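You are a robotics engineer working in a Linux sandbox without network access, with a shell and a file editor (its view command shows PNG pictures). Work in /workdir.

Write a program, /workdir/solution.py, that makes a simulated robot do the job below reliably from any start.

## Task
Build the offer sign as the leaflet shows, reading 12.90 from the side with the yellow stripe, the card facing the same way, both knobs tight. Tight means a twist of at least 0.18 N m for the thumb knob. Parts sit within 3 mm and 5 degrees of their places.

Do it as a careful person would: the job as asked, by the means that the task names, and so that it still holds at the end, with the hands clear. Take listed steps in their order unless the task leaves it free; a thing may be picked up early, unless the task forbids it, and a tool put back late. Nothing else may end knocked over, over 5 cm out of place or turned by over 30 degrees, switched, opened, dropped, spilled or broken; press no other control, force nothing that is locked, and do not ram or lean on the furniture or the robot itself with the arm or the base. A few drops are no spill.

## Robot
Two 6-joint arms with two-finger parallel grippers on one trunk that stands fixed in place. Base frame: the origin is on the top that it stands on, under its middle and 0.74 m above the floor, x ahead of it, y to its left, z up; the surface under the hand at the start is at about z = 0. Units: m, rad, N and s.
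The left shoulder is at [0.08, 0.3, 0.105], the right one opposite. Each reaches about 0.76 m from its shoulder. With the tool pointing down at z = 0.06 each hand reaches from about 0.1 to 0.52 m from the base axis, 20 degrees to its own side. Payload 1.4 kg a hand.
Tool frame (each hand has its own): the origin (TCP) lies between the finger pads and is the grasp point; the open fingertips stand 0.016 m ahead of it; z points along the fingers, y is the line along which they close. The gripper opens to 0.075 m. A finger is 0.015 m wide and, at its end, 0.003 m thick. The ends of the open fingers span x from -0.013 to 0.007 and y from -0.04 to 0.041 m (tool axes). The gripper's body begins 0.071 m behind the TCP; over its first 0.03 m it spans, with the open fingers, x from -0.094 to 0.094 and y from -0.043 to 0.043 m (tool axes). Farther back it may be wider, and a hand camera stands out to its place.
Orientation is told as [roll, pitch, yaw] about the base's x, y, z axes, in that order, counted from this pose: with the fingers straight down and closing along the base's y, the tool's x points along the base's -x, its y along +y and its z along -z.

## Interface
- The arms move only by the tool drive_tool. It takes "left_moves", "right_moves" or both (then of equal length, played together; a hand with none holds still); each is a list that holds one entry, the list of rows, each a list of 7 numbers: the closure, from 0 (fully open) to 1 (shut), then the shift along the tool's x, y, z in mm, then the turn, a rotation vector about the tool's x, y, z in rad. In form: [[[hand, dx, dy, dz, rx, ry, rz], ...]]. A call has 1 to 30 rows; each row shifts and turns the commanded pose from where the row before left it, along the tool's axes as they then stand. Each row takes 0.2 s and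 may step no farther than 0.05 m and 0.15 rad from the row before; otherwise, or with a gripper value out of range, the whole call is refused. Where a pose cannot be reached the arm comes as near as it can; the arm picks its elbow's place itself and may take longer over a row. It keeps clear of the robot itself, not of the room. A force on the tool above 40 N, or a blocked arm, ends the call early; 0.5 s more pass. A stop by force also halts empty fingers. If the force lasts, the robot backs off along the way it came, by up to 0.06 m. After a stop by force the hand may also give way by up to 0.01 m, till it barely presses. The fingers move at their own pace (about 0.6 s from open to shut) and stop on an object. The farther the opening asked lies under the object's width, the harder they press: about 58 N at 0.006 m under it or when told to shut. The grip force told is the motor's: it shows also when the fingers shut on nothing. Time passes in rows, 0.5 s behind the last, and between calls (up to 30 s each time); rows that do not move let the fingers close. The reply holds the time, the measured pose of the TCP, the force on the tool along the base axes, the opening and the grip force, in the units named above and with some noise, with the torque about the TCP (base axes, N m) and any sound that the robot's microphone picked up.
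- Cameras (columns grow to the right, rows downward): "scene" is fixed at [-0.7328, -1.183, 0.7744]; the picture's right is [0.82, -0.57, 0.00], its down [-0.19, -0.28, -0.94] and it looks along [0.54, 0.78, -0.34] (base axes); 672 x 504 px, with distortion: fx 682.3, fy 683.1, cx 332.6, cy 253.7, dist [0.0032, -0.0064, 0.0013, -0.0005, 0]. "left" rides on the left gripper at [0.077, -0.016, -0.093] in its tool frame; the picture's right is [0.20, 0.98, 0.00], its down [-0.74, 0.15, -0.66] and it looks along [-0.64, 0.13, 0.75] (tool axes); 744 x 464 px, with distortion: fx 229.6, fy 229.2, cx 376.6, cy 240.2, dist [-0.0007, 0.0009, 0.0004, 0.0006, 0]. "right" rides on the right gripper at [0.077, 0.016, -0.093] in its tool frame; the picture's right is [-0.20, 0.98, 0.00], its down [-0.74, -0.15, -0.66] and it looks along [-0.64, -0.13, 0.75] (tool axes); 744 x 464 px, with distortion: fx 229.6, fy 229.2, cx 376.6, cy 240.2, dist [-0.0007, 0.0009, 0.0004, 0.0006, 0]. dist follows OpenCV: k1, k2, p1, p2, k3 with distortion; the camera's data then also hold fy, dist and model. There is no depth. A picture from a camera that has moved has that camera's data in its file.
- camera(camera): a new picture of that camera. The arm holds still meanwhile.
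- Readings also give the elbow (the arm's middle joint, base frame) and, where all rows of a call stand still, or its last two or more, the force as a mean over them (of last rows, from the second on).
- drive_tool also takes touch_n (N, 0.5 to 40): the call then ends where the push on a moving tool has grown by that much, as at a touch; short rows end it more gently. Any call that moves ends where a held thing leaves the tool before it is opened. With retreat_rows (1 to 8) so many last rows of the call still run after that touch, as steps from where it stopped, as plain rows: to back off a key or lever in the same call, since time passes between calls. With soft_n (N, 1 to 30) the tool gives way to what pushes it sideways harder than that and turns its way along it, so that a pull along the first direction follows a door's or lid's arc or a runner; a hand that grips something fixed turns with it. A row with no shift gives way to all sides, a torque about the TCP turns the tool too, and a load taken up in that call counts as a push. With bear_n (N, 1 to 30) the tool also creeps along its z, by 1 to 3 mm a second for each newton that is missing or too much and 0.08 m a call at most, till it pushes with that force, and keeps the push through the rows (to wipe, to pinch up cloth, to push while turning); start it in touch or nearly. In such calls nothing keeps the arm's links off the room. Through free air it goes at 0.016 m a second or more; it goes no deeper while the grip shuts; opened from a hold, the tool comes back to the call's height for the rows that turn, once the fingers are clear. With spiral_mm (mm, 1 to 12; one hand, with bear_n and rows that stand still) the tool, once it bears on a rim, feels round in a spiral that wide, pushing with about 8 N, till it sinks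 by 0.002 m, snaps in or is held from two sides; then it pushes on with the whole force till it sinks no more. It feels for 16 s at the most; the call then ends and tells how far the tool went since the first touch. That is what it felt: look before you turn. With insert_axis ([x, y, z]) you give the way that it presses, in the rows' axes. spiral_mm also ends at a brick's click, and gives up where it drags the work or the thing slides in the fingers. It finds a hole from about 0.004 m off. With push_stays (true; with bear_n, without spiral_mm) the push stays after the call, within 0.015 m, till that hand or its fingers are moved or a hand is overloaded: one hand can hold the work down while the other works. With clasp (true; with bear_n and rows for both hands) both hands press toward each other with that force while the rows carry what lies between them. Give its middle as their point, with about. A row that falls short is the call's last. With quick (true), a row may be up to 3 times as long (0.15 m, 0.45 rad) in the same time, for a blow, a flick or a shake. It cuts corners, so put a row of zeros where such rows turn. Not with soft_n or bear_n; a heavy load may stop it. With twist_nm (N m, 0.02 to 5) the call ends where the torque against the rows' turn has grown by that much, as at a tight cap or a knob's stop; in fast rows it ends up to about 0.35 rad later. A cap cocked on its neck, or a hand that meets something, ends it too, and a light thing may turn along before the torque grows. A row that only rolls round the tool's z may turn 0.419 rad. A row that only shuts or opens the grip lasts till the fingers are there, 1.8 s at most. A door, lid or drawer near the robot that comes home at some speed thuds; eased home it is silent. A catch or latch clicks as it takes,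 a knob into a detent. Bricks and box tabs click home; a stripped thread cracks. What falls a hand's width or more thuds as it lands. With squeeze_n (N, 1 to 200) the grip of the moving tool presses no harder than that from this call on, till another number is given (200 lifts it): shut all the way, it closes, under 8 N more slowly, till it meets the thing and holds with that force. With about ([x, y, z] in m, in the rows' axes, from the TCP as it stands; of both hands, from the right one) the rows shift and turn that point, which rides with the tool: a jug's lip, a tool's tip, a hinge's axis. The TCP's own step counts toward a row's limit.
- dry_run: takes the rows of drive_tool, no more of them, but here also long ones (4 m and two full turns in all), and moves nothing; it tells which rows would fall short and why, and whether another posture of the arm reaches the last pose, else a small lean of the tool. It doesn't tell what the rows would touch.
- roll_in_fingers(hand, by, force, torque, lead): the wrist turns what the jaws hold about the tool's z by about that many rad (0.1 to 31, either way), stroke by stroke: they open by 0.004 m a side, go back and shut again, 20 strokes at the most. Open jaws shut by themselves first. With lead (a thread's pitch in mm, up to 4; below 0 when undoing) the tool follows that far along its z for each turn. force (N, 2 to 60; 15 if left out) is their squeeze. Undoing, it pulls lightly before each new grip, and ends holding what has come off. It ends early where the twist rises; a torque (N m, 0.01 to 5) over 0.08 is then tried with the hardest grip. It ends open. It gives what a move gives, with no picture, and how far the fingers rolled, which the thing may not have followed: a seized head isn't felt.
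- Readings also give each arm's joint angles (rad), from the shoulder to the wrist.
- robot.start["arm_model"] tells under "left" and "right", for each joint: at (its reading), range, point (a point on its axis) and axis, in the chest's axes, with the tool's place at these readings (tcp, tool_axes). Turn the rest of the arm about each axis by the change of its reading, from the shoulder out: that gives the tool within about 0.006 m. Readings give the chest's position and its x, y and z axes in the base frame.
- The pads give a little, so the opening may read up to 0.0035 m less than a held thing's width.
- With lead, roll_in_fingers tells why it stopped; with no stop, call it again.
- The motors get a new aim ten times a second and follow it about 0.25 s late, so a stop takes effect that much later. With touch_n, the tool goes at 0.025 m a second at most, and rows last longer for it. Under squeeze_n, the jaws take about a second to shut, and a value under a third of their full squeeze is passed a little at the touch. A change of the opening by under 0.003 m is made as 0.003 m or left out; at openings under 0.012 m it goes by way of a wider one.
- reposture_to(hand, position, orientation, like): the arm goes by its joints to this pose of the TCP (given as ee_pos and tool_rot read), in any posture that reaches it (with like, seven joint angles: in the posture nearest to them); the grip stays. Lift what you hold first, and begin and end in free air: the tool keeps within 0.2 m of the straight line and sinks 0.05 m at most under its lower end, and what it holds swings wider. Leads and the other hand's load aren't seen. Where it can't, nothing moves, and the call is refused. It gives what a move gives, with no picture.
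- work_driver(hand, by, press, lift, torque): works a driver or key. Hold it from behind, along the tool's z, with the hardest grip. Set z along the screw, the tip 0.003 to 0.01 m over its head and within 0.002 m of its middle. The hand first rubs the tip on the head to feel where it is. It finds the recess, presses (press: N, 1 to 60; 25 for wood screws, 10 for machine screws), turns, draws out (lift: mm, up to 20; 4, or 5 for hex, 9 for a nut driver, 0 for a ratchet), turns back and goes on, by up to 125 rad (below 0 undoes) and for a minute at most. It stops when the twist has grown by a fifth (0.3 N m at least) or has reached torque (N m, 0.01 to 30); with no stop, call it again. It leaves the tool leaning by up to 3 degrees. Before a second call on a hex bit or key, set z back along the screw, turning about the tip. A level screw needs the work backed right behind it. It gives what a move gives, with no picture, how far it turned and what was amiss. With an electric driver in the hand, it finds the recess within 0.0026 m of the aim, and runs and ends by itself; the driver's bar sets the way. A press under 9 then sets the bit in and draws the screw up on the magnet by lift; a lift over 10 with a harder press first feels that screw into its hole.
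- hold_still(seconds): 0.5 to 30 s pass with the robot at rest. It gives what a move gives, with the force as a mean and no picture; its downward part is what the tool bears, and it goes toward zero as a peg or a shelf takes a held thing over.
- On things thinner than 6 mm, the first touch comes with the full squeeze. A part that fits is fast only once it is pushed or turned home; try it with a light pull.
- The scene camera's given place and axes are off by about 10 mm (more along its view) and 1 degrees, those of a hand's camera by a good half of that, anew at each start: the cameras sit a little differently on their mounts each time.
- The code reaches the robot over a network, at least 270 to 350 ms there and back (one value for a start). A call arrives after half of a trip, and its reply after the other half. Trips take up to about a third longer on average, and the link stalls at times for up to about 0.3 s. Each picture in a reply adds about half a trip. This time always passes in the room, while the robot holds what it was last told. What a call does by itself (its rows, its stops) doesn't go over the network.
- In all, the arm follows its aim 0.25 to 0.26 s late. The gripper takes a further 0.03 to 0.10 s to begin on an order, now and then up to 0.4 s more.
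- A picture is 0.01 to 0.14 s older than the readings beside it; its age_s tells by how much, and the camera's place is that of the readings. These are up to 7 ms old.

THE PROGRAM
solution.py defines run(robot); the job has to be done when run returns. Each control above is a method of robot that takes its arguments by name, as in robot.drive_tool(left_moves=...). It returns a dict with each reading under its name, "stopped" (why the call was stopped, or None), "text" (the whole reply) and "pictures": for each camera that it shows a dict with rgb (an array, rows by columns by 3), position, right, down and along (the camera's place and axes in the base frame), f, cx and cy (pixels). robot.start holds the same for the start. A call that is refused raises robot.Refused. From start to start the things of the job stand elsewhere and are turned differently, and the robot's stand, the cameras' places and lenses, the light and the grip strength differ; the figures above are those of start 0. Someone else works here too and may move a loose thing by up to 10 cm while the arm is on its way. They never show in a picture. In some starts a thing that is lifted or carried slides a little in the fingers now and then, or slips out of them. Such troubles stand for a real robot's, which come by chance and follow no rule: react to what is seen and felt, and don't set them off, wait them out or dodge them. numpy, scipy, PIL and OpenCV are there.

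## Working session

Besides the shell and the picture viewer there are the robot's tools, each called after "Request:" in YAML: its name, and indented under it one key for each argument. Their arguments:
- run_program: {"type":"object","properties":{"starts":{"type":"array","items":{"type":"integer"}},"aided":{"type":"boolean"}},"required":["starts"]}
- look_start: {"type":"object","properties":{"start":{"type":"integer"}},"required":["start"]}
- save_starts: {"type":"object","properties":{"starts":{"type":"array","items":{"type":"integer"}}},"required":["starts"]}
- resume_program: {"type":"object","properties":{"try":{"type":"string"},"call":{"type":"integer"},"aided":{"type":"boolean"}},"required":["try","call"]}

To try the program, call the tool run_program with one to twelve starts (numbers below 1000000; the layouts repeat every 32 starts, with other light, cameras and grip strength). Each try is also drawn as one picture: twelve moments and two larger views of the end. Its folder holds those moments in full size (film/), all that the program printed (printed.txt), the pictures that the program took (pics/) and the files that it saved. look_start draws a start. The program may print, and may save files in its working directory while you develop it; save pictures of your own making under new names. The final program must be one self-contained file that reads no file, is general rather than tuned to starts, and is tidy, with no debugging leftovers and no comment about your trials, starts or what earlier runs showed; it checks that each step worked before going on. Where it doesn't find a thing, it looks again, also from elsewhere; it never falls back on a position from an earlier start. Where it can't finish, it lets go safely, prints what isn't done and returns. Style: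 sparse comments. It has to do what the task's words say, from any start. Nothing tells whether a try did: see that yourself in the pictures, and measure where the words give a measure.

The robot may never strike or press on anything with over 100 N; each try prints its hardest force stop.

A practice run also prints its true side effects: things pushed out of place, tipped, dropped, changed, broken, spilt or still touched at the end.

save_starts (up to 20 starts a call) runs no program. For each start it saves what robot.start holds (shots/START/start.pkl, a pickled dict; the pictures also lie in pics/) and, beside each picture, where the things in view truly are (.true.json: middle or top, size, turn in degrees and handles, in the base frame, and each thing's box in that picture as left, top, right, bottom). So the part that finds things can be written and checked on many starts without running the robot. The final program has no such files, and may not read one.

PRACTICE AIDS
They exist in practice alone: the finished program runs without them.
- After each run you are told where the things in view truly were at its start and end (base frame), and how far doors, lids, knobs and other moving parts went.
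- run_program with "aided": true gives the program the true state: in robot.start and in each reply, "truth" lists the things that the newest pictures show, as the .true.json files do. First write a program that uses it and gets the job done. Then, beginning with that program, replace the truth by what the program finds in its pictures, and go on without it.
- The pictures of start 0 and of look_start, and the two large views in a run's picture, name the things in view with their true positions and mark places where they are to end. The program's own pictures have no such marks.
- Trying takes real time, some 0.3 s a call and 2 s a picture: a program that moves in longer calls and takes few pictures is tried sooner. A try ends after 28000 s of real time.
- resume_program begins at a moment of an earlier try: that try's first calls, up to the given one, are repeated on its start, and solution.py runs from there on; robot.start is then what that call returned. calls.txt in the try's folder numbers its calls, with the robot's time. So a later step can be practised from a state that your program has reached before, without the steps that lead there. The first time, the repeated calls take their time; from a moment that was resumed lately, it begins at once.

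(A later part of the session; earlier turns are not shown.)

View /workdir/view/a.png

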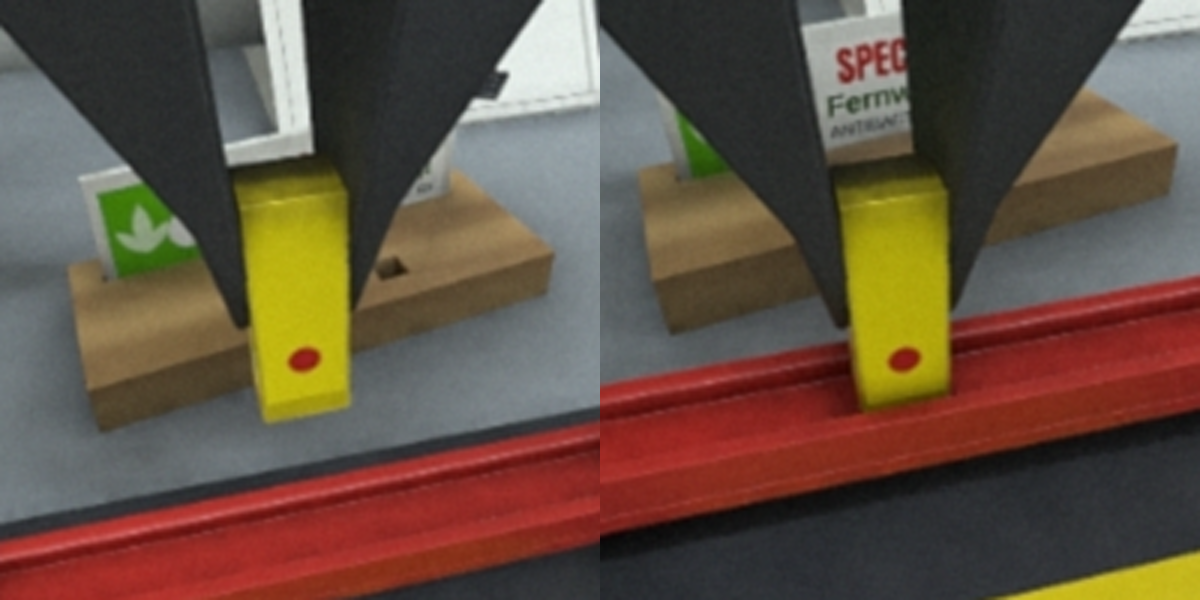

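```bash
cd /workdir; export OMP_NUM_THREADS=1; cat > /tmp/c.py <<'E'
import cv2,sys,numpy as np
a=cv2.imread('/workdir/runs/024_start12/pics/302_right.png')[::-1,::-1]
b=cv2.imread('/workdir/runs/024_start12/pics/403_right.png')[::-1,::-1]
z=lambda im,y,x,k=4: cv2.resize(im[y:y+180,x:x+190],None,fx=k,fy=k,interpolation=cv2.INTER_CUBIC)
cv2.imwrite('/workdir/view/a.png',np.hstack([z(a,284,110),z(b,200,450)]))
E
python /tmp/c.py
```

```text
(no output)
```

View /workdir/view/a.png

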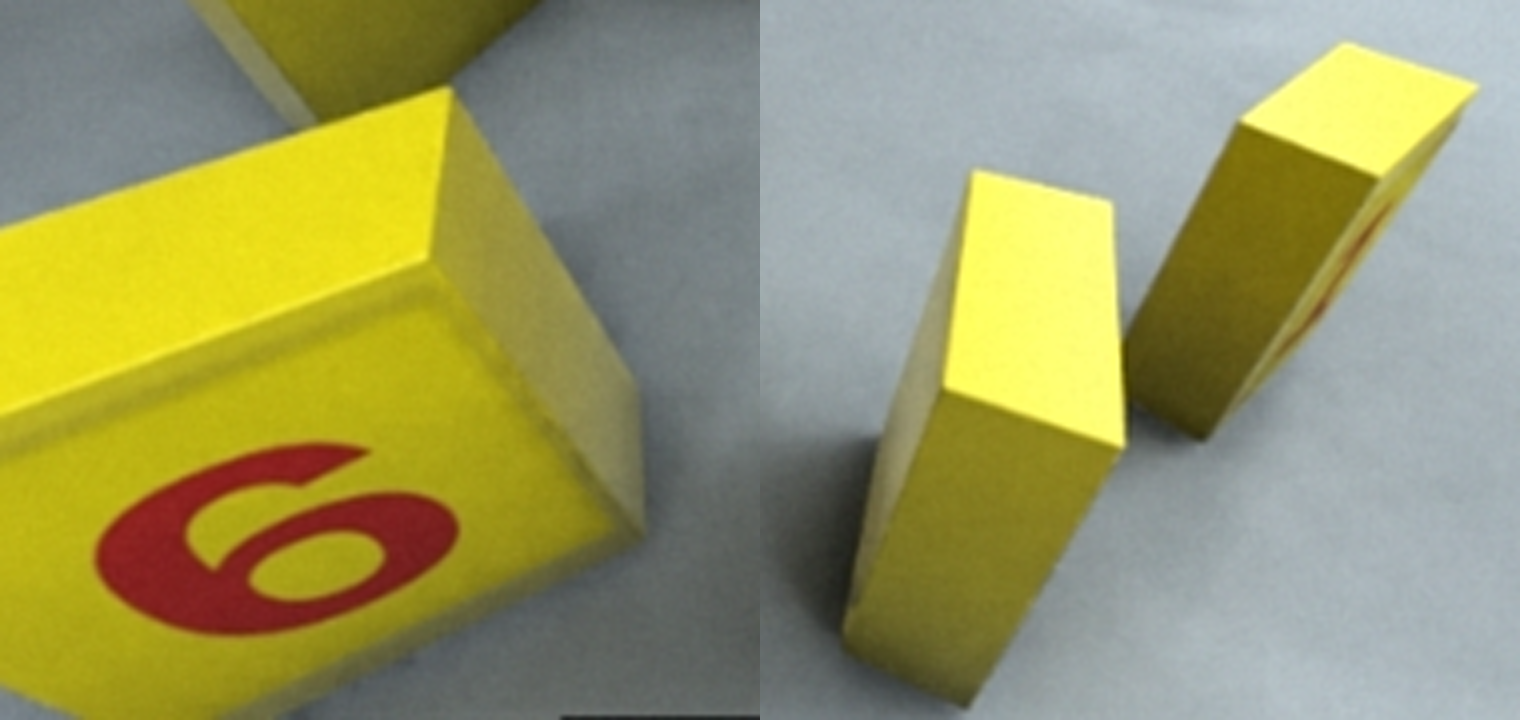

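```bash
cd /workdir; export OMP_NUM_THREADS=1; cat >> dev/off.py <<'E'
import json
def load_pic(job,d,n,gap=0.075):
    arm=job.arms[n.endswith('right')];s=json.load(open(f'/workdir/runs/{d}/pics/{n}.json'));s['rgb']=cv2.imread(f'/workdir/runs/{d}/pics/{n}.png')[...,::-1].copy()
    arm.q=joint_angles(shifted(camera_told(s)@job.drive.tool_from_camera[arm],-arm.home));arm.gap=gap;arm.way=np.zeros(6)
    return Picture(arm,job.arms,s)
E
cat > dev/w2.py <<'E'
from off import *
job=restore('runs/024_start12/s2.pkl');d='024_start12'
t={x.name[-1]:x for x in job.tiles}
job.put(t['.'],job.base.T@place(TILES['.'],-0.005),np.array([.3,.3,.1,1,1,1])*1e-3);job.put(t['2'],job.base.T@place(TILES['2'],-0.033),SEATED)
load_pic(job,d,'442_right',0.027);ims=[]
for n,g in(('441_left',.075),('442_right',.027)):
    p=load_pic(job,d,n,g);job.wander(p.arm,p.q)
    for x in (job.base,job.rails[0],*job.posts,t['.']): print(x.name,job.track(p,x))
    ims.append(lines(p,[(TILES['2'],t['2'].T),(TILES['.'],t['.'].T)],5,pos(t['2'].T),150))
    print('2',job.track(p,t['2']),r1(pos(inv(job.base.T)@t['2'].T)))
sheet(ims,2)
E
python dev/w2.py
```

```text
base None
tile rail 0.7040816326530612
post 0.8192771084337349
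post 0.7761194029850746
tile . 0.9230769230769231
2 0.95 [-33.0, 0.1, 54.7]
base 0.9902912621359223
tile rail 0.9761904761904762
post 0.875
post None
tile . 0.6428571428571429
2 0.45161290322580644 [-33.0, 0.1, 54.8]
```

View /workdir/view/a.png

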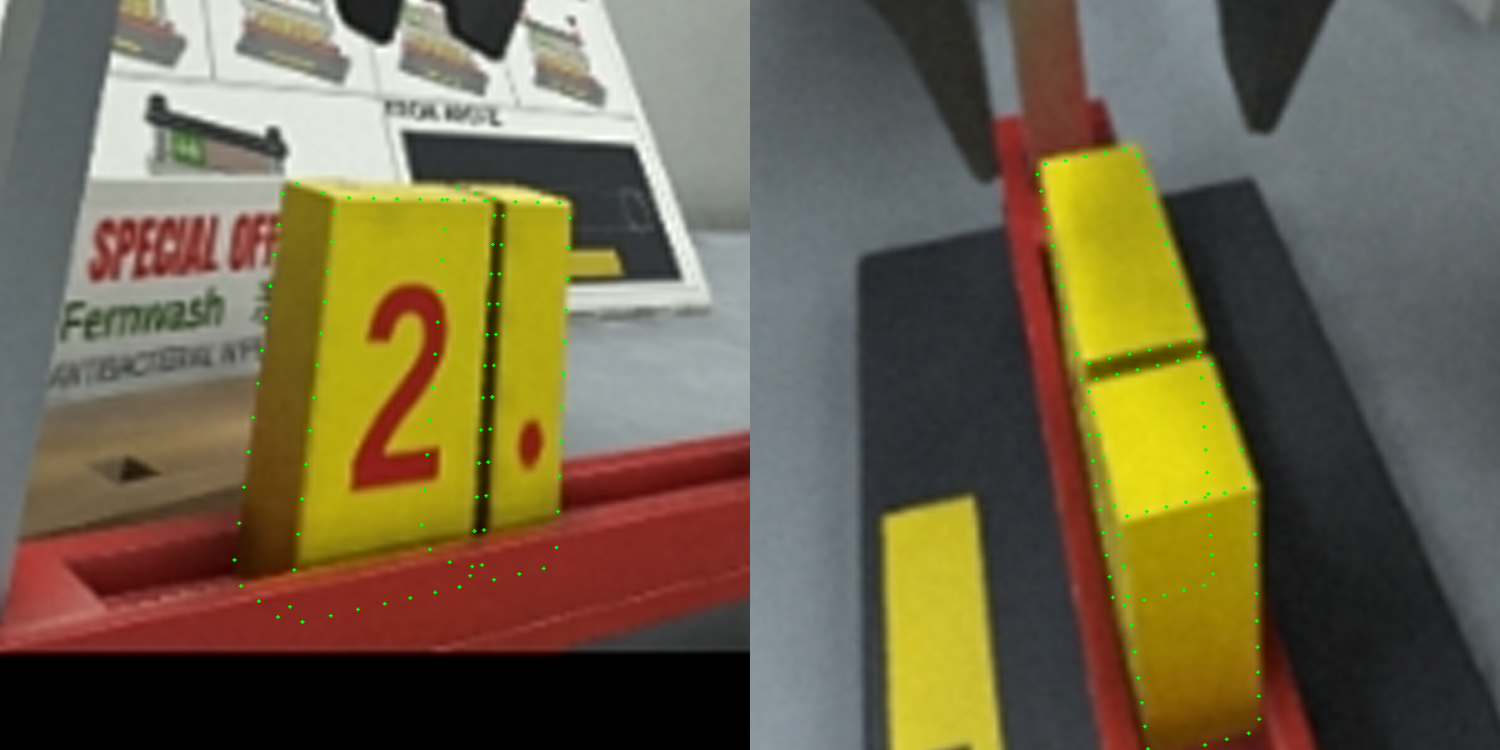

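```bash
cd /workdir; rm -rf /tmp/src_bak3; cp -r src /tmp/src_bak3; cat > /tmp/e1.py <<'E'
import sys;sys.path.insert(0,'/workdir/tools')
from ed import *
# shapes
rep('c_','''CARD_RAIL = rail(20, WHITE).patch((0, 0, 20), (171, 4.6))
TOP_RAIL = rail(12, DARK)''','''CARD_RAIL = rail(20, WHITE).patch((0, 0, 20), (171, 4.6)).patch((0, 0, 0), (160, 15), -EZ)
TOP_RAIL = rail(12, DARK).patch((0, 0, 0), (171, 4.6), -EZ)''')
sub('c_','def rests_of','def open_fingers','''HALF_TURNS = np.array([np.eye(3), rot(0, np.pi), rot(1, np.pi), rot(2, np.pi)])


def rests_of(shape):
    """The turns in which a shape lies safely on the table, but for its yaw and for half turns."""
    if shape is POST:
        return rot(1, np.array([QUARTER]))
    if shape is CARD:
        return rot(0, np.array([-QUARTER]))
    if shape in TILES.values():
        return np.array([np.eye(3), rot(0, -QUARTER), rot(1, QUARTER)])
    return UPRIGHT if shape in (HOLDER, KNOB) else rot(0, np.array([0, QUARTER]))


''')
rep('c_','''LEAFLET_LEAN = rot(0, -0.47)


HALF''','''LEAFLET_LEAN = rot(0, -0.47)
HALF''')
# drive
sub('i_','    def send(','    def follow(','''    def send(self, arm, aims, rest=2, **options):
        path = [arm.aim]
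        for aim in np.clip([*aims] + [aims[-1]] * rest, LOW + 0.004, HIGH - 0.004):
            for count in itertools.count(1):
                rows = rows_through(np.linspace(path[-1], aim, count + 1))
                if norm(rows[:, :3]).max() < 49 and norm(rows[:, 3:]).max() < 0.148:
                    break
            path += list(np.linspace(path[-1], aim, count + 1)[1:])
        for part in np.array_split(path[1:], -(-len(path[1:]) // 30)):
            rows = np.c_[np.full(len(part), arm.closure), rows_through(np.vstack([arm.aim, part]))].round(9)
            try:
                stopped = self.take(self.robot.drive_tool(**{arm.name + "_moves": [rows.tolist()]}, **options))["stopped"]
                arm.aim = part[-1]
            except self.robot.Refused as refusal:
                stopped = refusal
            if stopped or arm.has_lost():
                self.anchor(arm, arm.q)
                raise Astray(arm.held) if arm.has_lost() else Trouble(f"the {arm.name} arm stopped: {stopped}")
            if "out of reach" in self.reply["text"]:
                self.anchor(arm, arm.aim)

''')
rep('i_','''class Driver:''','''def rows_through(q):
    poses = chain(q)[2]
    steps = inv(poses[:-1]) @ poses[1:]
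    return np.c_[pos(steps) / MM, log_rot(axes(steps))]


class Driver:''')
sub('i_','    def anchor(','    def send(','''    def anchor(self, arm, aim):
        """Rows only add to the commanded pose, and one that falls short offsets it; this sets it outright."""
        for q in (aim, arm.q):
            T = shifted(chain(q)[2], arm.home)
            like = np.insert(q * [-arm.side, 1, 1, 1, arm.side, arm.side] + [0, 0, 0, 0, np.pi / 2, 0], 2, 0)
            angles = Rotation.from_matrix(axes(T) @ DOWN).as_euler("xyz")
            with suppress(self.robot.Refused):
                self.take(self.robot.reposture_to(hand=arm.name, position=pos(T).tolist(),
                                                  orientation=angles.tolist(), like=like.tolist()))
                break
        arm.aim, arm.goal, arm.lean = q.copy(), arm.q.copy(), np.zeros(6)

''')
rep('i_','''                self.anchor(arm, arm.aim)
''','''                self.anchor(arm, arm.q)
''')
rep('a_','from functools','from contextlib import suppress\nfrom functools')
rep('i_','''        goals, last = [], arm.goal
''','''        if abs(corners[-1] - arm.q).max() > 0.5:
            self.anchor(arm, arm.q)
        goals, last = [], arm.goal
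''')
rep('i_','''        aims, start = [], arm.q
''','''        aims, start, end = [], arm.q, goals[-1]
''')
rep('i_','''(pos(chain(arm.q)[2]) - pos(chain(arm.goal)[2]))[2] < 0''','''chain(arm.q)[2][2, 3] < chain(end)[2][2, 3]''')
rep('i_','np.clip(arm.goal - arm.q, -0.012','np.clip(end - arm.q, -0.012')
# plan
rep('h_','''        if not len(q):
            return np.zeros(0)
''','''        if not len(q):
            return np.zeros(0)
        if len(q) > 400:
            gap = np.broadcast_to(gap, len(q))
            return np.concatenate([self.clearance(arm, q[k], gap[k], boxes, load, working, alone)
                                   for k in np.array_split(np.arange(len(q)), len(q) // 300 + 1)])
''')
rep('h_','''            return list(FIXTURES)
        return self.boxes(skip) + [''','''            return list(FIXTURES)
        return self.boxes(skip) + SHOULDERS + [''')
rep('h_','''LEVERS =''','''SHOULDERS = [block((0.01, 0.11), (y - 0.05, y + 0.05), (0.03, 0.16)) for y in (0.3, -0.3)]
LEVERS =''')
# survey
sub('j1','    def park(','    def snap(','''    def visit(self, arm, q):
        """Go to a viewpoint; one that can't be got to is not offered again."""
        try:
            self.go(arm, q)
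        except Astray:
            raise
        except Trouble:
            self.pools[arm] = self.pools[arm][norm(self.pools[arm] - q) > 0.4]
            return False
        return True

    def park(self, arm):
        if abs(arm.q - mirrored(arm, PARK)).max() > 0.06:
            self.go(arm, mirrored(arm, PARK))
        if arm.closure and not arm.held:
            self.drive.grip(arm, FULL_GAP)

''')
rep('j1','''            self.go(arm, used[-1])
            found += calibration.add(self.snap(arm))''','''            found += self.visit(arm, used[-1]) and calibration.add(self.snap(arm))''')
rep('j1','''                self.go(arm, q)
                use(self.snap(arm))
                wanted = wanted - covered(self.pictures[-1])''','''                if self.visit(arm, q):
                    use(self.snap(arm))
                    wanted = wanted - covered(self.pictures[-1])''')
rep('j2','''            self.go(arm, q)
            self.look(arm)''','''            if self.visit(arm, q):
                self.look(arm)''')
rep('j1','''hits.append((score * self.support(missing[0], T, pictures), T, shape))''','''hits.append((score * self.support(missing[0], T, pictures) * (0.95 + 0.05 * T[2, 2]), T, shape))''')
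rep('j1','''            note("hit %s %s" % (things[0].name, np.round(pos(T), 3)), score, None)
            if score > 0.38 and missing and fits_in(shape, T):
''','''            if score > 0.38 and missing and fits_in(shape, T):
                note("hit %s %s" % (things[0].name, np.round(pos(T), 3)), score, None)
''')
sub('j1','    def find_again(',None,'''    def turn_over(self, thing):
        """Give a thing that has tumbled the half turn that shows most of its edges."""
        def evidence(T):
            self.put(thing, T, FOUND)
            total = 0
            for picture in self.nearest_views(T, self.pictures, 4):
                count = len(Outline(picture, thing.shape, T, self.boxes([thing])).points)
                total += count * ((self.track(picture, thing, need=np.inf) or 0.45) - 0.45 + 0.02 * T[2, 2])
            return total

        self.settle_on(thing, max(thing.T @ frame(R=HALF_TURNS), key=evidence), self.pictures)

    def find_again(self, things, guesses=()):
        """Look for things that are no longer where they were: at the poses guessed for the first, nearby, everywhere."""
        first, centre = things[0], pos(things[0].pose())
        stowed = self.stowed if first is self.holder else []
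        for thing in [*things, *stowed]:
            thing.T = thing.arm = None
        heights = [0.05] + [pos(T)[2] + first.shape.size[2] / 2 for T in guesses] + [0.165] * len(stowed)
        self.unseen = self.unseen + [(inv(self.base.T) @ frame(centre * [1, 1, 0]), np.r_[0.2, 0.2, max(heights) - 0.01])]
        self.pictures = []
        try:
            for radius, times in ((0.17, 2.5), (0.17, 5), (0.35, 3), (0.8, 3)):
                self.cover(centre, radius, times, self.take_in)
                share, T = max(((self.support(first, T, self.pictures, STANDING), T) for T in guesses if first.T is None),
                               key=lambda hit: hit[0], default=(0, None))
                note("guess", share, None)
                for thing in things[int(share > 0.7):]:
                    self.assign([thing], [thing.shape], self.pictures, centre, radius, rests_of(thing.shape))
                if first.T is None and share > 0.55:
                    self.settle_on(first, T, self.pictures, STANDING)
                if all(thing.T is not None for thing in things):
                    break
            if stowed and first.T is not None:
                self.fill_holder(self.pictures)
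        finally:
            self.unseen.pop()
''')
rep('j1','''        for thing in [*things, *stowed]:
            thing.T = thing.arm = None
''','''        for arm in sorted(self.arms, key=lambda arm: norm(pos(arm.tool()) - centre), reverse=True):
            self.park(arm)
        for thing in [*things, *stowed]:
            thing.T = None
''')
# grasp
rep('k_','''RESTS = np.concatenate([rot(0, np.arange(4) * QUARTER), rot(1, np.array([QUARTER, -QUARTER]))])
''','')
rep('k_','''        rests = thing.shape.resting(turns)[''','''        rests = thing.shape.resting(turns.reshape(-1, 3, 3))[''')
rep('k_','''        rests = thing.shape.resting(turns.reshape(-1, 3, 3))[RNG.integers(len(turns), size=2500)]''','''        rests = RNG.choice(thing.shape.resting(turns.reshape(-1, 3, 3)), 2500)''')
rep('k_','''def plan(self, thing, seats):
        """A plan that takes a thing to one of seats, or else one that sets it down to be grasped anew."""''','''def plan(self, thing, seats, by_table=False):
        """A plan that takes a thing to one of seats, or else one that sets it down to be grasped anew."""''')
rep('k_','''for arm in self.arms for k in np.argsort(totals[arm])[:60]])''','''for arm in self.arms for k in np.argsort(totals[arm])[:60] if not by_table])''')
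rep('k_','''            spots, goal = self.free_spots(thing, RESTS if thing.T[2, 2] < 0.9 else UPRIGHT)[:200], spots[handy[0]]
''','''            turns = UPRIGHT if thing.T[2, 2] > 0.9 else rests_of(thing.shape)[:, None] @ HALF_TURNS
            spots, goal = self.free_spots(thing, turns)[:200], spots[handy[0]]
''')
# handle
rep('m_','''        self.built, self.trusted = [], set()''','''        self.built, self.trusted, self.unread = set(), set(), set()''')
sub('m_','    def check_table(','        for thing in loose:\n            thing.slack = thing.scatter','''    def loose_things(self):
        return [thing for thing in self.known() if not thing.arm and thing.T[2, 3] < 0.03
                and thing not in (self.base, self.leaflet, *self.built, *self.stowed)]

    def check_table(self, arm, target):
        """Look whether the target, and the loose things about it, are still in their places."""
        loose = [thing for thing in self.loose_things()
                 if norm(pos(thing.T) - pos(target.T)) < 0.13 + thing.shape.size[0] / 2]
''')
sub('m_','''        corners = grid([-0.5, 0, 0.5], [-0.5, 0.5], [0])''','''        centres, radii = arm.balls(self.drive.reach''','''        corners = grid([-0.5, 0, 0.5], [-0.5, 0.5], [-0.5, 0, 0.5]) * (thing.shape.size + 0.004)
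        points = np.vstack([apply(thing.pose(), corners), *apply(seat.poses()[[0, 1]], corners[::3] + 0.004 * EZ)])
        own_ray = unit(pos(arm.tool() @ arm.lens()) - points.mean(0))

        def merit(shown, rays, q):
            ray = rays.mean(1)
            return (3.5 * shown.mean(1) * ramp(norm(ray), 0.75, 0.2) * (0.3 + 0.7 * norm(np.cross(unit(ray), own_ray)))
                    * ramp(unit(ray)[:, 2], 1.2, 0.7) * ramp(pos(watcher.tool(q))[:, 2], 0.04, 0.16))

''')
rep('m_','''        self.drive.grip(watcher, FULL_GAP)
''','')
rep('m_','''            self.go(watcher, q)

    def look_with_both(self, arm, thing):
        shares = [self.look(each)[thing] for each in (self.other(arm), arm)]
        note("both", [-1 if share is None else share for share in shares], thing)
        return max(share or 0 for share in shares)
''','''            self.visit(watcher, q)

    def look_with_both(self, arm, thing):
        """The best share of a thing's edges that either camera finds. One that is let go may jump only till it is seen."""
        shares = []
        if thing.arm:
            self.loosen(thing, thing.scatter(IN_HAND / 2, TIP))
        for each in (self.other(arm), arm):
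            shares.append(self.look(each)[thing] or 0)
            if shares[-1] > 0.75 and not thing.arm:
                thing.slack = None
        note("both", shares, thing)
        return max(shares)
''')
sub('m_','''        self.look_with_both(arm, thing)
        if self.above(arm, seat.poses()[-1]) > 0.004:''','    def back_out','''
''')
rep('m_','''            note("down %.3f" % seat.path[k][2], self.above(arm, T), thing)
''','''            if seat.path[k, 0] != seat.path[k - 1, 0] and seat.path[k, 2] > 0:
                self.drive.settle(arm, T @ inv(thing.T), foot_points(thing.shape) @ axes(thing.T).T + pos(thing.T), 0.0012, 3)
            note("down %.3f" % seat.path[k][2], self.above(arm, T), thing)
''')
rep('m_','foot_points(thing.shape) @ axes(thing.T).T + pos(thing.T), 0.0012, 3)','apply(thing.T, foot_points(thing.shape)), 0.0012, tries=3)')
rep('m_','''        self.release(arm, seat.place(), SEATED)
''','''        along = apply(inv(seat.place()), pos(thing.pose())) * EX if thing in self.tiles else np.zeros(3)
        self.release(arm, seat.place() @ frame(along), SEATED)
        for tile in self.built.intersection(self.tiles) if thing in self.tiles else ():
            self.loosen(tile, np.outer(*2 * [np.r_[0.0015 * tile.T[:3, 0], 0, 0, 0]]))
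''')
# seats
sub('n_','def tile_seats','def card_seats','''def tile_seats(rail, mark):
    """A tile comes down clear of its inner neighbour and closes up to it; the outer ones push the row together."""
    shape, x = TILES[mark], TILE_PLACES[mark]
    clear, push = 0.0045 * np.sign(x) * (mark != "."), -0.0015 * np.sign(x) * (mark in "10")
    path = [(clear, 0, 0.056), (clear, 0, 0.01), (push, 0, 0.01), (push / 2, 0, 0)]
    return [Seat(rail, inv(place(TILE_RAIL)) @ place(shape, x), path)]


''')
rep('m_','''            T = seat.poses()[k]
            self.drive.line(''','''            T = seat.poses()[k]
            self.drive.line(''')
# job
sub('r_','    def sits(','    def seat_for(','''    def sits(self, thing, seats):
        """Whether a thing lies in one of the seats. Tiles have play along their groove until the row is full."""
        if thing.T is None or thing.arm:
            return False
        errors = np.array([between(np.eye(4), inv(seat.place()) @ thing.T) for seat in seats])
        if thing.shape is KNOB:
            errors[:, 2], errors[:, 5] = np.maximum(errors[:, 2], 0), 0
        if thing in self.tiles:
            errors[:, 0] /= 2
        return ((abs(errors[:, :3]).max(1) < 0.003) & (norm(errors[:, 3:]) < 0.08)).any()

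    def relocate(self, things, guesses):
        """Find things that have been moved, missed or dropped."""
        first, was, arm = things[0], things[0].pose(), things[0].arm
        if arm:
            arm.held = None
            self.put(first, was)
            self.drive.line(arm, shifted(arm.tool(), -0.015 * arm.tool()[:3, 2]))
        self.find_again(things, guesses)
        if first.T is None:
            return
        if norm(pos(first.T) - pos(was)) < 0.006:
            self.trusted.add(first)
        if first.name[-1] in PRICE:
            self.unread.add(first)
        elif arm and first.T[2, 3] < 0.03:
            self.turn_over(first)
        note("found", None, first)

''')
rep('r_','for turns in (rests_of(thing.shape)[:1], RESTS):','for turns in (rests_of(thing.shape)[:1], rests_of(thing.shape)[:, None] @ HALF_TURNS):')
sub('r_','    def install(','    def fit_rail(','''    def install(self, thing, seats):
        self.trusted, lost = set(), []
        places = [seat.place() for seat in seats[:1] + holder_seats(self.holder, thing.shape)[::4]]
        for _ in range(14):
            try:
                if lost:
                    self.relocate(lost, places if lost[0] is thing else [])
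                    lost = []
                if thing.T is None:
                    raise Failure(f"the {thing.name} is nowhere to be seen")
                if thing.arm:
                    self.put_away(thing.arm)
                if thing in self.unread and self.read_again(thing):
                    self.unread.remove(thing)
                if self.sits(thing, seats):
                    if thing.shape is KNOB:
                        self.tighten(thing)
                    return self.built.add(thing)
                plan = self.plan(thing, seats, by_table=thing in self.unread)
                note("plan", None if plan is None else [plan.cost, plan.arm.side, plan.seat.final, plan.seat.path[-1, 2]], thing)
                if plan is None:
                    lost = self.rake(thing)
                else:
                    self.fetch(thing, plan)
                    self.carry(thing, plan, seats)
                    self.pictures = self.pictures[-1:]
            except Trouble as trouble:
                note("trouble: %s" % trouble, None, thing)
                lost = [trouble.thing] if isinstance(trouble, Astray) else lost
        raise Failure(f"the {thing.name} could not be fitted")

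''')
rep('r_','''        for mark in ".2910":
            self.install(tiles[mark], tile_seats(self.rails[0], mark))
''','''        for again in (False, True):
            for mark in ".2910":
                if again:
                    self.read_again(tiles[mark])
                self.install(tiles[mark], tile_seats(self.rails[0], mark))
''')
rep('r_','class Builder(Turner)','class Builder(Raker)')
open('/workdir/src/q_rake.py','w').write('''# ---------------------------------------------------------------- drawing far things nearer

class Raker(Turner):
    """Draws a thing that lies too far away to be grasped over the table with the shut fingers."""

    def rake_strokes(self, arm, thing, low):
        """Strokes that start behind the thing: cost, the tool's poses, and the things that would be pushed along."""
        fixed, boxes, lengths = self.obstacles(low), self.obstacles(), np.arange(1, 11) * 0.01
        for offset, swing in grid([0, -0.2, 0.2, -0.4, 0.4], [0, -0.4, 0.4])[:15 if thing in self.rails else 3]:
            spot = apply(thing.T, offset * thing.shape.size * EX) * [1, 1, 0] + 0.005 * EZ
            x, y, _ = spot - arm.home
            pull = -rot(2, np.arctan2(y, x) + swing)[:, 0]
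            swept = apply(shifted(thing.T, np.outer(lengths, pull)), thing.shape.rim)
            count = np.cumprod(gaps_to_boxes(swept, 0, fixed).min(1) > 0.015).sum()
            if count < 3:
                continue
            pushed = [each for each in low if each is not thing and gaps_to_boxes(swept[:count], 0, each.boxes()).min() < 0.01]
            for pitch, roll in grid(np.arange(0.45, 1.1, 0.1), [-QUARTER, 0, QUARTER]):
                R = rot(2, np.arctan2(y, x)) @ rot(1, -pitch) @ rot(2, roll) @ DOWN
                starts = frame(spot - np.outer(lengths / 2 + 0.01, pull) - R @ TIP, R)
                behind = gaps_to_boxes(apply(starts, FINGER[:, :3]), 2 * FINGER[:, 3], thing.boxes()).min(1) > 0.006
                end = lengths[count - 1] * pull + 0.008 * pull
                poses = shifted(starts[behind.argmax()], np.array([0.025 * EZ, 0 * EZ, end / 2, end, end + 0.035 * EZ]))
                q = arm.solve(poses)
                if behind.any() and within_limits(q, 0.02).all():
                    room = min(self.clearance(arm, q[:2], 0, boxes, working=True, alone=True).min(),
                               self.clearance(arm, q[2:], 0, fixed, working=True, alone=True).min())
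                    if room > 0.008:
                        cost = pitch + abs(offset) + abs(swing) + len(pushed) - 0.2 * count + ramp(room, 0.02, 0.008)
                        yield cost, arm, poses, pushed

    def rake(self, thing):
        """Gives the things that have been moved."""
        low = [each for each in self.loose_things() if each in (thing, *self.rails, *self.knobs)]
        lying = thing in low and thing.T[2, 3] < 0.016
        strokes = [stroke for arm in self.arms if lying for stroke in self.rake_strokes(arm, thing, low)]
        if not strokes:
            raise Failure(f"the {thing.name} is out of reach")
        cost, arm, poses, pushed = min(strokes, key=lambda stroke: stroke[0])
        note("rake " + arm.name, [cost, poses[0, 2, 2], norm(pos(poses[3]) - pos(poses[1])), len(pushed)], thing)
        pull, poses = pos(poses[3]) - pos(poses[1]), inv(thing.T) @ poses
        self.park(self.other(arm))
        self.drive.grip(arm, 0, LIGHT_GRIP)
        self.go(arm, self.stand_off(arm, thing.T @ poses[0], 0.05))
        self.check_table(arm, thing)
        self.go(arm, arm.solve(thing.T @ poses[0]))
        self.check_table(arm, thing)
        for T in thing.T @ poses[[1, 3, 4]]:
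            self.drive.line(arm, T, push=0)
        for each in (thing, *pushed):
            self.put(each, shifted(each.T, 0.9 * pull))
        return [thing, *pushed]
''')
E
python /tmp/e1.py; cat dev/lay.py dev/plans.py
```

```text
# offline layouts from the truth
from off import *
import re,json,os
SH={'base':BASE,'holder':HOLDER,'card':CARD,'post':POST,'knob':KNOB,'tile rail':TILE_RAIL,'card rail':CARD_RAIL,'top rail':TOP_RAIL}
MARK=dict(one='1',two='2',nine='9',zero='0',three='3',six='6',point='.')
class Fake:
    Refused=Exception
    start=pickle.load(open('/workdir/shots/1/start.pkl','rb'))
def layouts():
    return json.load(open('/workdir/data/layouts.json'))
def job_for(truth,cls):
    j=cls(Fake());j.unseen=[];j.tile={};used=set()
    for a in j.arms: a.q=a.goal=a.aim=mirrored(a,PARK)
    for t in truth:
        n=tname(t['name']);c=[x for x in j.things if x.name==n and x not in used]
        if not c: continue
        x=c[0];used.add(x);T=tpose(t)
        if n=='leaflet': T=T@frame((0,-0.0295,0),LEAFLET_LEAN)
        if n=='tile': m=MARK[t['name'].split()[1]];x.shape=TILES[m];j.tile[m]=x
        j.put(x,T)
    return j
from lay import *
def desc(p):
    if p is None: return 'NONE'
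    t=p.seat.poses()[-1]@p.grasp;z=t[:3,2];tilt=np.degrees(np.arccos(-z[2]))*np.sign(t[2,0]+1e-9)
    tip=apply(p.grasp,TIP)*1000
    return '%s%.1f w%d t%d (%d,%d)'%(p.arm.name[0],p.cost,p.width*1000,tilt,tip[0],tip[2])+(' d%d'%(1000*p.seat.path[-1][2]) if p.seat.path[-1][2] else '')
for s,th in layouts().items():
    if len(sys.argv)>1 and s not in sys.argv[1:]: continue
    j=job_for(th,Grasper);out=[];t0=time.time();b=j.base
    steps=[(j.posts[0],post_seats(b,-.1)),(j.posts[1],post_seats(b,.1)),(j.rails[0],rail_seats(b,TILE_RAIL,[0,.01,.02,.035,.06]))]
    steps+=[(j.tile[m],tile_seats(j.rails[0],m)) for m in '.2910']
    steps+=[(j.rails[1],rail_seats(b,CARD_RAIL,[0,.015])),(j.card,card_seats(j.rails[1])),(j.rails[2],rail_seats(b,TOP_RAIL,[0]))]
    steps+=[(k,knob_seats(b,x)) for k,x in zip(j.knobs,(-.1,.1))]
    for thing,S in steps:
        o=[]
        for _ in range(4):
            p=j.plan(thing,S);o.append(desc(p))
            if p is None or p.seat.final: break
            thing.T=p.seat.poses()[-1]
        out.append(' > '.join(o));thing.T=S[0].bearer.T@S[0].local
    print(s,'%.0fs'%(time.time()-t0),' | '.join(n+':'+o for n,o in zip('P P TR . 2 9 1 0 CR C TOP K K'.split(),out)),flush=True)
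```

```bash
cd /workdir; export OMP_NUM_THREADS=1; python - <<'E'
import sys;sys.path.insert(0,'/workdir/tools')
from ed import *
rep('/workdir/dev/lay.py','''    start=pickle.load(open('/workdir/shots/1/start.pkl','rb'))
''','''    start=pickle.load(open('/workdir/shots/1/start.pkl','rb'))
    def hold_still(self,**k): return self.start
    def camera(self,**k): return self.start
''')
rep('/workdir/dev/plans.py','j=job_for(th,Grasper)','j=job_for(th,Builder)')
rep('/workdir/dev/plans.py','''            if p is None or p.seat.final: break
''','''            if p is None:
                low=[e for e in j.loose_things() if e in (thing,*j.rails,*j.knobs)]
                st=[x for a in j.arms for x in j.rake_strokes(a,thing,low)]
                if not st: break
                c,a,ps,pu=min(st,key=lambda x:x[0]);d=pos(ps[3])-pos(ps[1]);o[-1]='RAKE %s c%.1f p%d len%d push%d'%(a.name[0],c,np.degrees(np.arccos(-ps[0,2,2])),1000*norm(d),len(pu))
                for e in (thing,*pu): e.T=shifted(e.T,.9*d)
                continue
            if p.seat.final: break
''')
rep('/workdir/dev/plans.py','thing.T=S[0].bearer.T@S[0].local','thing.T=S[0].bearer.T@S[0].local;j.built.add(thing)')
E
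(python dev/plans.py 2 4 6 > /tmp/p1.txt 2>&1 &) ; python dev/plans.py 7 11 12 0; sleep 20; cat /tmp/p1.txt
```

```text
0 11s P:l0.2 w12 t-37 (0,-2) | P:l0.2 w12 t-14 (0,14) | TR:l1.8 w24 t29 (-99,0) d10 | .:l1.3 w14 t0 (-4,6) | 2:r2.0 w35 t0 (0,-12) > l0.9 w14 t14 (-13,13) | 9:l1.4 w36 t0 (0,-2) > l0.7 w14 t-7 (4,6) | 1:l1.2 w14 t-29 (-10,13) | 0:l1.8 w37 t0 (0,-2) > l0.9 w14 t7 (13,6) | CR:l0.8 w24 t-37 (-99,-2) | C:l0.4 w4 t-29 (-68,4) | TOP:l5.8 w24 t-14 (-99,0) > l1.4 w24 t-30 (110,0) | K:l0.3 w28 t-22 (0,-3) | K:l0.2 w28 t-29 (0,-1)
7 10s P:l0.2 w12 t-37 (0,-2) | P:l0.2 w12 t-14 (0,14) | TR:l2.1 w24 t-37 (77,0) d35 | .:l0.4 w14 t-22 (-4,7) > l0.1 w17 t-14 (0,-2) | 2:l3.4 w14 t-22 (-4,-2) > l1.7 w14 t-14 (-4,13) | 9:l1.5 w14 t7 (13,6) | 1:l1.1 w14 t-37 (-10,13) | 0:l1.6 w37 t0 (0,-2) > l0.8 w14 t0 (13,6) | CR:l1.3 w24 t-30 (0,-3) d15 | C:l0.1 w4 t-37 (0,4) | TOP:RAKE l c-1.6 p25 len107 push0 > l1.1 w24 t-22 (-88,0) | K:l0.4 w28 t-22 (0,-3) | K:l0.3 w28 t-30 (0,-2)
11 7s P:l0.2 w12 t-37 (0,-2) | P:l0.2 w12 t-14 (0,14) | TR:l2.6 w24 t-37 (-88,0) d35 | .:l1.3 w14 t0 (-4,6) | 2:l1.7 w14 t-14 (-4,13) | 9:l1.1 w14 t7 (13,6) | 1:l1.2 w14 t-37 (-10,13) | 0:l0.9 w14 t7 (13,6) | CR:l0.7 w24 t-37 (-99,-2) | C:l0.4 w4 t-29 (-68,4) | TOP:l5.8 w24 t14 (-88,0) > l1.4 w24 t-22 (-110,0) | K:l0.2 w28 t-22 (0,-3) | K:l0.6 w28 t-37 (0,-1)
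12 12s P:l0.4 w12 t-37 (4,-2) | P:r0.3 w12 t-37 (0,-2) | TR:l2.0 w24 t-37 (-76,0) d35 | .:r0.1 w17 t-14 (0,-2) | 2:r1.7 w14 t-14 (-4,13) | 9:r1.0 w14 t22 (-4,6) > r0.4 w14 t-7 (4,13) | 1:r1.3 w14 t-29 (-10,13) | 0:r0.8 w14 t0 (13,6) | CR:l0.7 w24 t-30 (-22,-3) d15 | C:r0.2 w4 t-37 (0,4) | TOP:l1.0 w24 t-45 (0,1) | K:l0.1 w28 t-22 (0,-4) | K:r0.2 w28 t-22 (0,-3)
2 12s P:l0.2 w12 t-37 (0,-2) | P:l0.2 w12 t-14 (0,14) | TR:l2.6 w24 t-37 (-88,0) d35 | .:l0.3 w17 t0 (0,-12) | 2:l1.7 w35 t0 (0,-2) > l0.8 w14 t14 (-13,13) | 9:l1.4 w14 t-14 (4,-2) > l0.7 w14 t-7 (4,6) | 1:l1.0 w14 t-37 (-10,13) | 0:l1.8 w14 t-30 (-4,-2) > l0.9 w14 t7 (13,6) | CR:l1.0 w24 t-37 (-99,-2) | C:l0.4 w4 t-29 (-68,4) | TOP:RAKE l c-1.4 p31 len108 push0 > l1.6 w24 t-29 (-110,-1) | K:l0.1 w28 t-22 (0,-3) | K:l0.3 w28 t-29 (0,-1)
4 7s P:l0.2 w12 t-37 (0,-2) | P:l0.2 w12 t-14 (0,14) | TR:l2.1 w24 t-37 (-76,0) d35 | .:l0.1 w17 t-14 (0,-2) | 2:l3.6 w14 t14 (4,7) > l1.7 w14 t-14 (-4,13) | 9:l0.6 w14 t-7 (4,13) | 1:l1.0 w14 t-37 (-10,13) | 0:l0.9 w14 t0 (13,6) | CR:l1.4 w24 t-37 (10,-2) d15 | C:l0.1 w4 t-37 (0,4) | TOP:NONE | K:l0.4 w28 t-22 (0,-3) | K:l0.2 w28 t-29 (0,-1)
6 14s P:l0.4 w12 t-37 (0,-2) | P:l0.4 w12 t-37 (0,-2) | TR:l1.7 w24 t30 (98,0) d10 | .:l1.3 w14 t0 (-4,12) | 2:l1.9 w14 t-14 (-4,13) | 9:r1.5 w14 t-29 (4,-2) > l0.6 w14 t-7 (4,6) | 1:l1.2 w14 t-37 (-10,13) | 0:l1.7 w37 t-45 (0,-2) > l0.8 w14 t0 (13,6) | CR:l1.7 w24 t-37 (-88,-2) | C:r0.6 w4 t-29 (51,4) | TOP:l6.6 w24 t-45 (0,1) > l1.5 w24 t30 (110,0) | K:NONE | K:l0.3 w28 t-22 (0,-3)
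```

```bash
cd /workdir; export OMP_NUM_THREADS=1; cat > dev/w3.py <<'E'
from lay import *
L=layouts()
for s,th in L.items():
    j=job_for(th,Builder);o=[]
    for t in (*j.rails,*j.knobs):
        if t.T is None: o.append('?');continue
        a=min(j.arms,key=lambda a:norm(pos(t.T)-a.home));d=(pos(t.T)-a.home)[:2];P=inv(j.base.T)@t.T
        o.append('%s r%d (%d,%d) a%d'%(a.name[0],norm(d)*1000,P[0,3]*1000,P[1,3]*1000,np.degrees(wrap(yaw_of(t.T)-np.arctan2(d[1],d[0]),np.pi))))
    print(s,r1(pos(j.base.T)[:2]),round(np.degrees(yaw_of(j.base.T))),' | '.join(o))
E
python dev/w3.py
```

```text
0 [250.0, 350.0] -90 l r246 (-194,-154) a-65 | l r375 (-306,-69) a-89 | l r575 (-321,250) a31 | l r409 (-37,210) a-20 | l r157 (-88,-113) a14
1 [250.0, -50.0] -90 l r450 (-223,243) a-77 | l r262 (-295,67) a-41 | l r386 (-258,185) a-72 | l r94 (-362,-95) a-29 | l r224 (-127,-166) a25
2 [250.0, 350.0] -90 l r456 (-340,45) a19 | l r470 (-308,115) a37 | l r552 (-165,318) a68 | l r138 (-75,-129) a37 | l r383 (-307,-50) a-85
3 [250.0, -50.0] -90 l r209 (-328,18) a-68 | l r489 (-249,289) a-72 | l r393 (-280,197) a-78 | l r317 (-212,95) a82 | l r228 (-134,-114) a-54
4 [250.0, 450.0] -90 l r419 (-268,-195) a7 | l r581 (-367,75) a10 | l r701 (-309,340) a-85 | l r458 (-211,93) a38 | l r156 (3,-135) a88
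5 [250.0, 100.0] -90 l r220 (-313,0) a51 | l r309 (-259,113) a76 | l r479 (-186,289) a-86 | l r424 (-290,224) a51 | l r374 (-284,175) a74
6 [283.0, 141.0] -135 l r396 (-294,-65) a-79 | l r520 (-291,127) a49 | l r588 (-337,177) a49 | r r681 (-171,386) a-85 | l r394 (-188,48) a14
7 [250.0, 450.0] -90 l r424 (-271,-147) a-4 | l r535 (-337,33) a-13 | l r560 (-190,256) a86 | l r444 (-204,78) a-66 | l r409 (-196,29) a-68
8 [200.0, -50.0] -90 l r215 (-313,72) a-83 | l r315 (-219,146) a-60 | l r404 (-206,238) a-52 | l r197 (-164,-74) a59 | l r180 (-246,6) a18
9 [250.0, 0.0] -90 l r230 (-268,37) a-79 | l r315 (-339,123) a83 | l r395 (-249,202) a-83 | l r596 (-122,380) a-42 | l r518 (-255,326) a-50
30 [354.0, -212.0] -45 l r232 (-381,19) a46 | l r262 (-307,149) a-13 | l r239 (-354,260) a-22 | r r342 (-221,64) a67 | r r152 (-236,-147) a50
11 [250.0, 350.0] -90 l r441 (-360,-24) a13 | l r252 (-201,-219) a34 | l r535 (-249,254) a62 | l r376 (-237,53) a-24 | l r582 (-391,190) a31
12 [250.0, -50.0] -90 l r252 (-369,62) a83 | l r328 (-303,135) a-75 | l r433 (-259,234) a82 | l r193 (-255,-20) a-75 | l r271 (-88,-119) a-52
13 [250.0, -50.0] -90 l r224 (-316,31) a-81 | l r312 (-269,111) a-72 | l r496 (-288,303) a-27 | l r185 (-169,-150) a-8 | r r377 (2,94) a33
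16 [250.0, -150.0] -90 l r195 (-271,-111) a-19 | l r327 (-419,136) a-81 | l r517 (-193,259) a-34 | l r244 (-249,-50) a-78 | r r238 (-76,-114) a73
18 [250.0, 150.0] -90 l r314 (-322,73) a57 | l r255 (-384,-87) a45 | l r492 (-275,286) a-22 | l r384 (-114,193) a-38 | l r221 (-167,31) a-38
19 [250.0, -50.0] -90 l r175 (-312,-18) a-77 | l r315 (-198,87) a-60 | l r459 (-259,260) a68 | l r294 (-60,-139) a9 | l r208 (-167,-88) a-62
20 [250.0, 50.0] -90 l r149 (-290,-45) a63 | l r318 (-291,126) a74 | l r438 (-297,246) a-83 | l r506 (-113,298) a-77 | l r307 (-126,92) a-43
```

```bash
cd /workdir; export OMP_NUM_THREADS=1; cat > dev/w4.py <<'E'
from lay import *
L=layouts()
def topview(j,extra=[],name='a'):
    im=np.full((900,1300,3),235,np.uint8);B=inv(j.base.T)
    px=lambda p:np.int32(np.round(apply(B,p)[...,:2]*[1000,-1000]+[700,550]))
    for T,h in j.obstacles():
        c=cv2.convexHull(px(apply(T,grid([-1,1],[-1,1],[-1,1])*h)));z=T[2,3]+abs(axes(T))[2]@h
        cv2.polylines(im,[c],True,(0,0,255) if z>.1 else (255,0,0) if z>.03 else (0,120,0),1)
    for a,q in extra:
        c,r=a.balls(q,0)
        for ci,ri in zip(c,r): cv2.circle(im,tuple(px(ci).tolist()),int(ri*1000),(90,90,90),1)
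    return im
if __name__=='__main__':
  ims=[]
  for s,k in(('4',2),('6',3)):
    j=job_for(L[s],Builder);thing=(j.rails+j.knobs)[k];low=j.rails+j.knobs
    st=[x for a in j.arms for x in j.rake_strokes(a,thing,low)];print(s,len(st));ex=[]
    if st:
        c,a,ps,pu=min(st,key=lambda x:x[0]);print(c,a.name,ps[0,2,2],pos(ps[3])-pos(ps[1]),len(pu));ex=[(a,a.solve(ps[1]))]
    ims.append(topview(j,ex)[:,100:1200])
  cv2.imwrite('view/a.png',cv2.resize(np.hstack(ims),None,fx=.7,fy=.7,interpolation=cv2.INTER_AREA))
E
python dev/w4.py
```

```text
4 0
6 0
```

View /workdir/view/a.png

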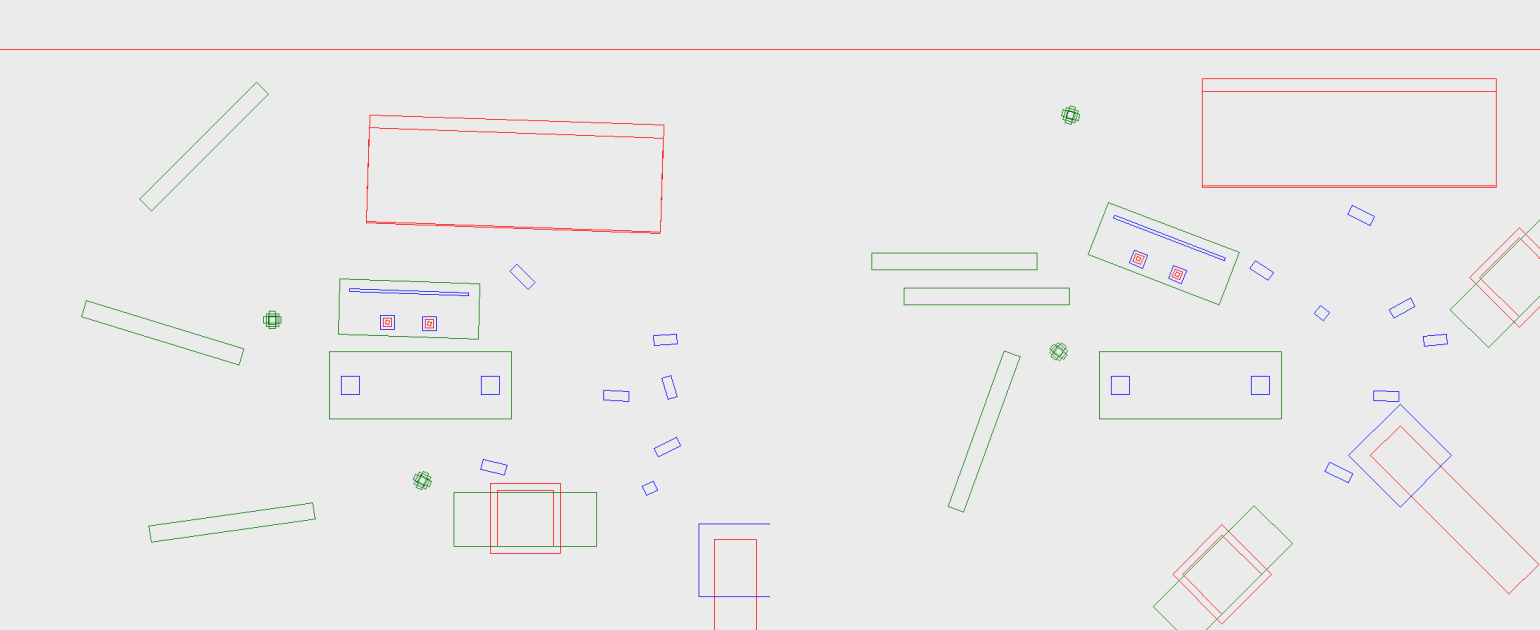

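```bash
cd /workdir; export OMP_NUM_THREADS=1; cat > dev/w5.py <<'E'
from w4 import *
ims=[]
for s,k in(('4',2),('6',3)):
    j=job_for(L[s],Builder);thing=(j.rails+j.knobs)[k];low=j.rails+j.knobs;b=j.base
    for stage in('init','postL','posts','all'):
        if stage=='postL': p=min(j.posts,key=lambda t:pos(t.T)@b.T[:3,0]);p.T=b.T@place(POST,.1)
        if stage=='posts': [x for x in j.posts if x is not p][0].T=b.T@place(POST,-.1)
        if stage=='all':
            for t in (*j.rails[:2],j.card): t.T=b.T@place(t.shape)
            for m in PRICE: j.tile[m].T=b.T@place(TILES[m],TILE_PLACES[m])
        for arm in j.arms:
          for off in ([0,-.4,.4] if k==2 else [0]):
            spot=apply(thing.T,off*thing.shape.size*EX)*[1,1,0];d=unit((spot-arm.home)*[1,1,0]);tip=spot+0.028*d+.005*EZ
            G=grid(np.arange(-.9,.91,.1),np.arange(.5,1.2,.05),np.arange(-2.4,2.41,.2))
            R=rot(2,np.arctan2(d[1],d[0])+G[:,0])@rot(1,-G[:,1])@rot(2,G[:,2])@DOWN
            P=frame(tip-R@TIP,R);q=arm.solve(P);q2=arm.solve(shifted(P,-.06*d));ok=within_limits(q,.02)&within_limits(q2,.02)
            room=np.full(len(G),-1.);room[ok]=np.minimum(*(j.clearance(arm,x[ok],0,j.obstacles(low),working=True,alone=True) for x in (q,q2)))
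            i=room.argmax();print(s,stage,arm.name,off,ok.sum(),(room>.008).sum(),'best %.3f'%room[i],G[i].round(2))
E
python dev/w5.py | grep -v ' 0 0 best'
```

```text
4 init left 0 694 75 best 0.020 [-0.1   0.95  1.6 ]
4 init left -0.4 708 179 best 0.021 [-0.5  0.9 -1.6]
4 init left 0.4 374 0 best -0.009 [-0.1   1.05 -1.8 ]
4 postL left 0 694 162 best 0.021 [-0.5  0.9 -1.6]
4 postL left -0.4 708 193 best 0.021 [-0.5  0.9 -1.6]
4 postL left 0.4 374 6 best 0.010 [-0.1   1.05  1.6 ]
4 posts left 0 694 139 best 0.021 [0.5 0.9 1.6]
4 posts left -0.4 708 19 best 0.010 [-0.    1.05 -1.6 ]
4 posts left 0.4 374 42 best 0.020 [-0.4   0.95 -1.6 ]
4 all left 0 694 0 best -0.013 [0.1  1.15 1.6 ]
4 all left -0.4 708 0 best -0.004 [0.2 1.1 1.6]
4 all left 0.4 374 0 best -0.037 [-0.2   1.15  1.8 ]
6 init left 0 974 13 best 0.018 [-0.2   0.95  1.6 ]
6 init right 0 1258 55 best 0.020 [-0.5  0.8 -1.6]
6 postL left 0 974 35 best 0.018 [-0.2   0.95  1.6 ]
6 postL right 0 1258 55 best 0.020 [-0.5  0.8 -1.6]
6 posts left 0 974 1 best 0.009 [ 0.1   0.95 -1.2 ]
6 posts right 0 1258 55 best 0.020 [-0.5  0.8 -1.6]
6 all left 0 974 0 best 0.005 [0.1 1.1 1.2]
6 all right 0 1258 65 best 0.020 [-0.5  0.8 -1.6]
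```

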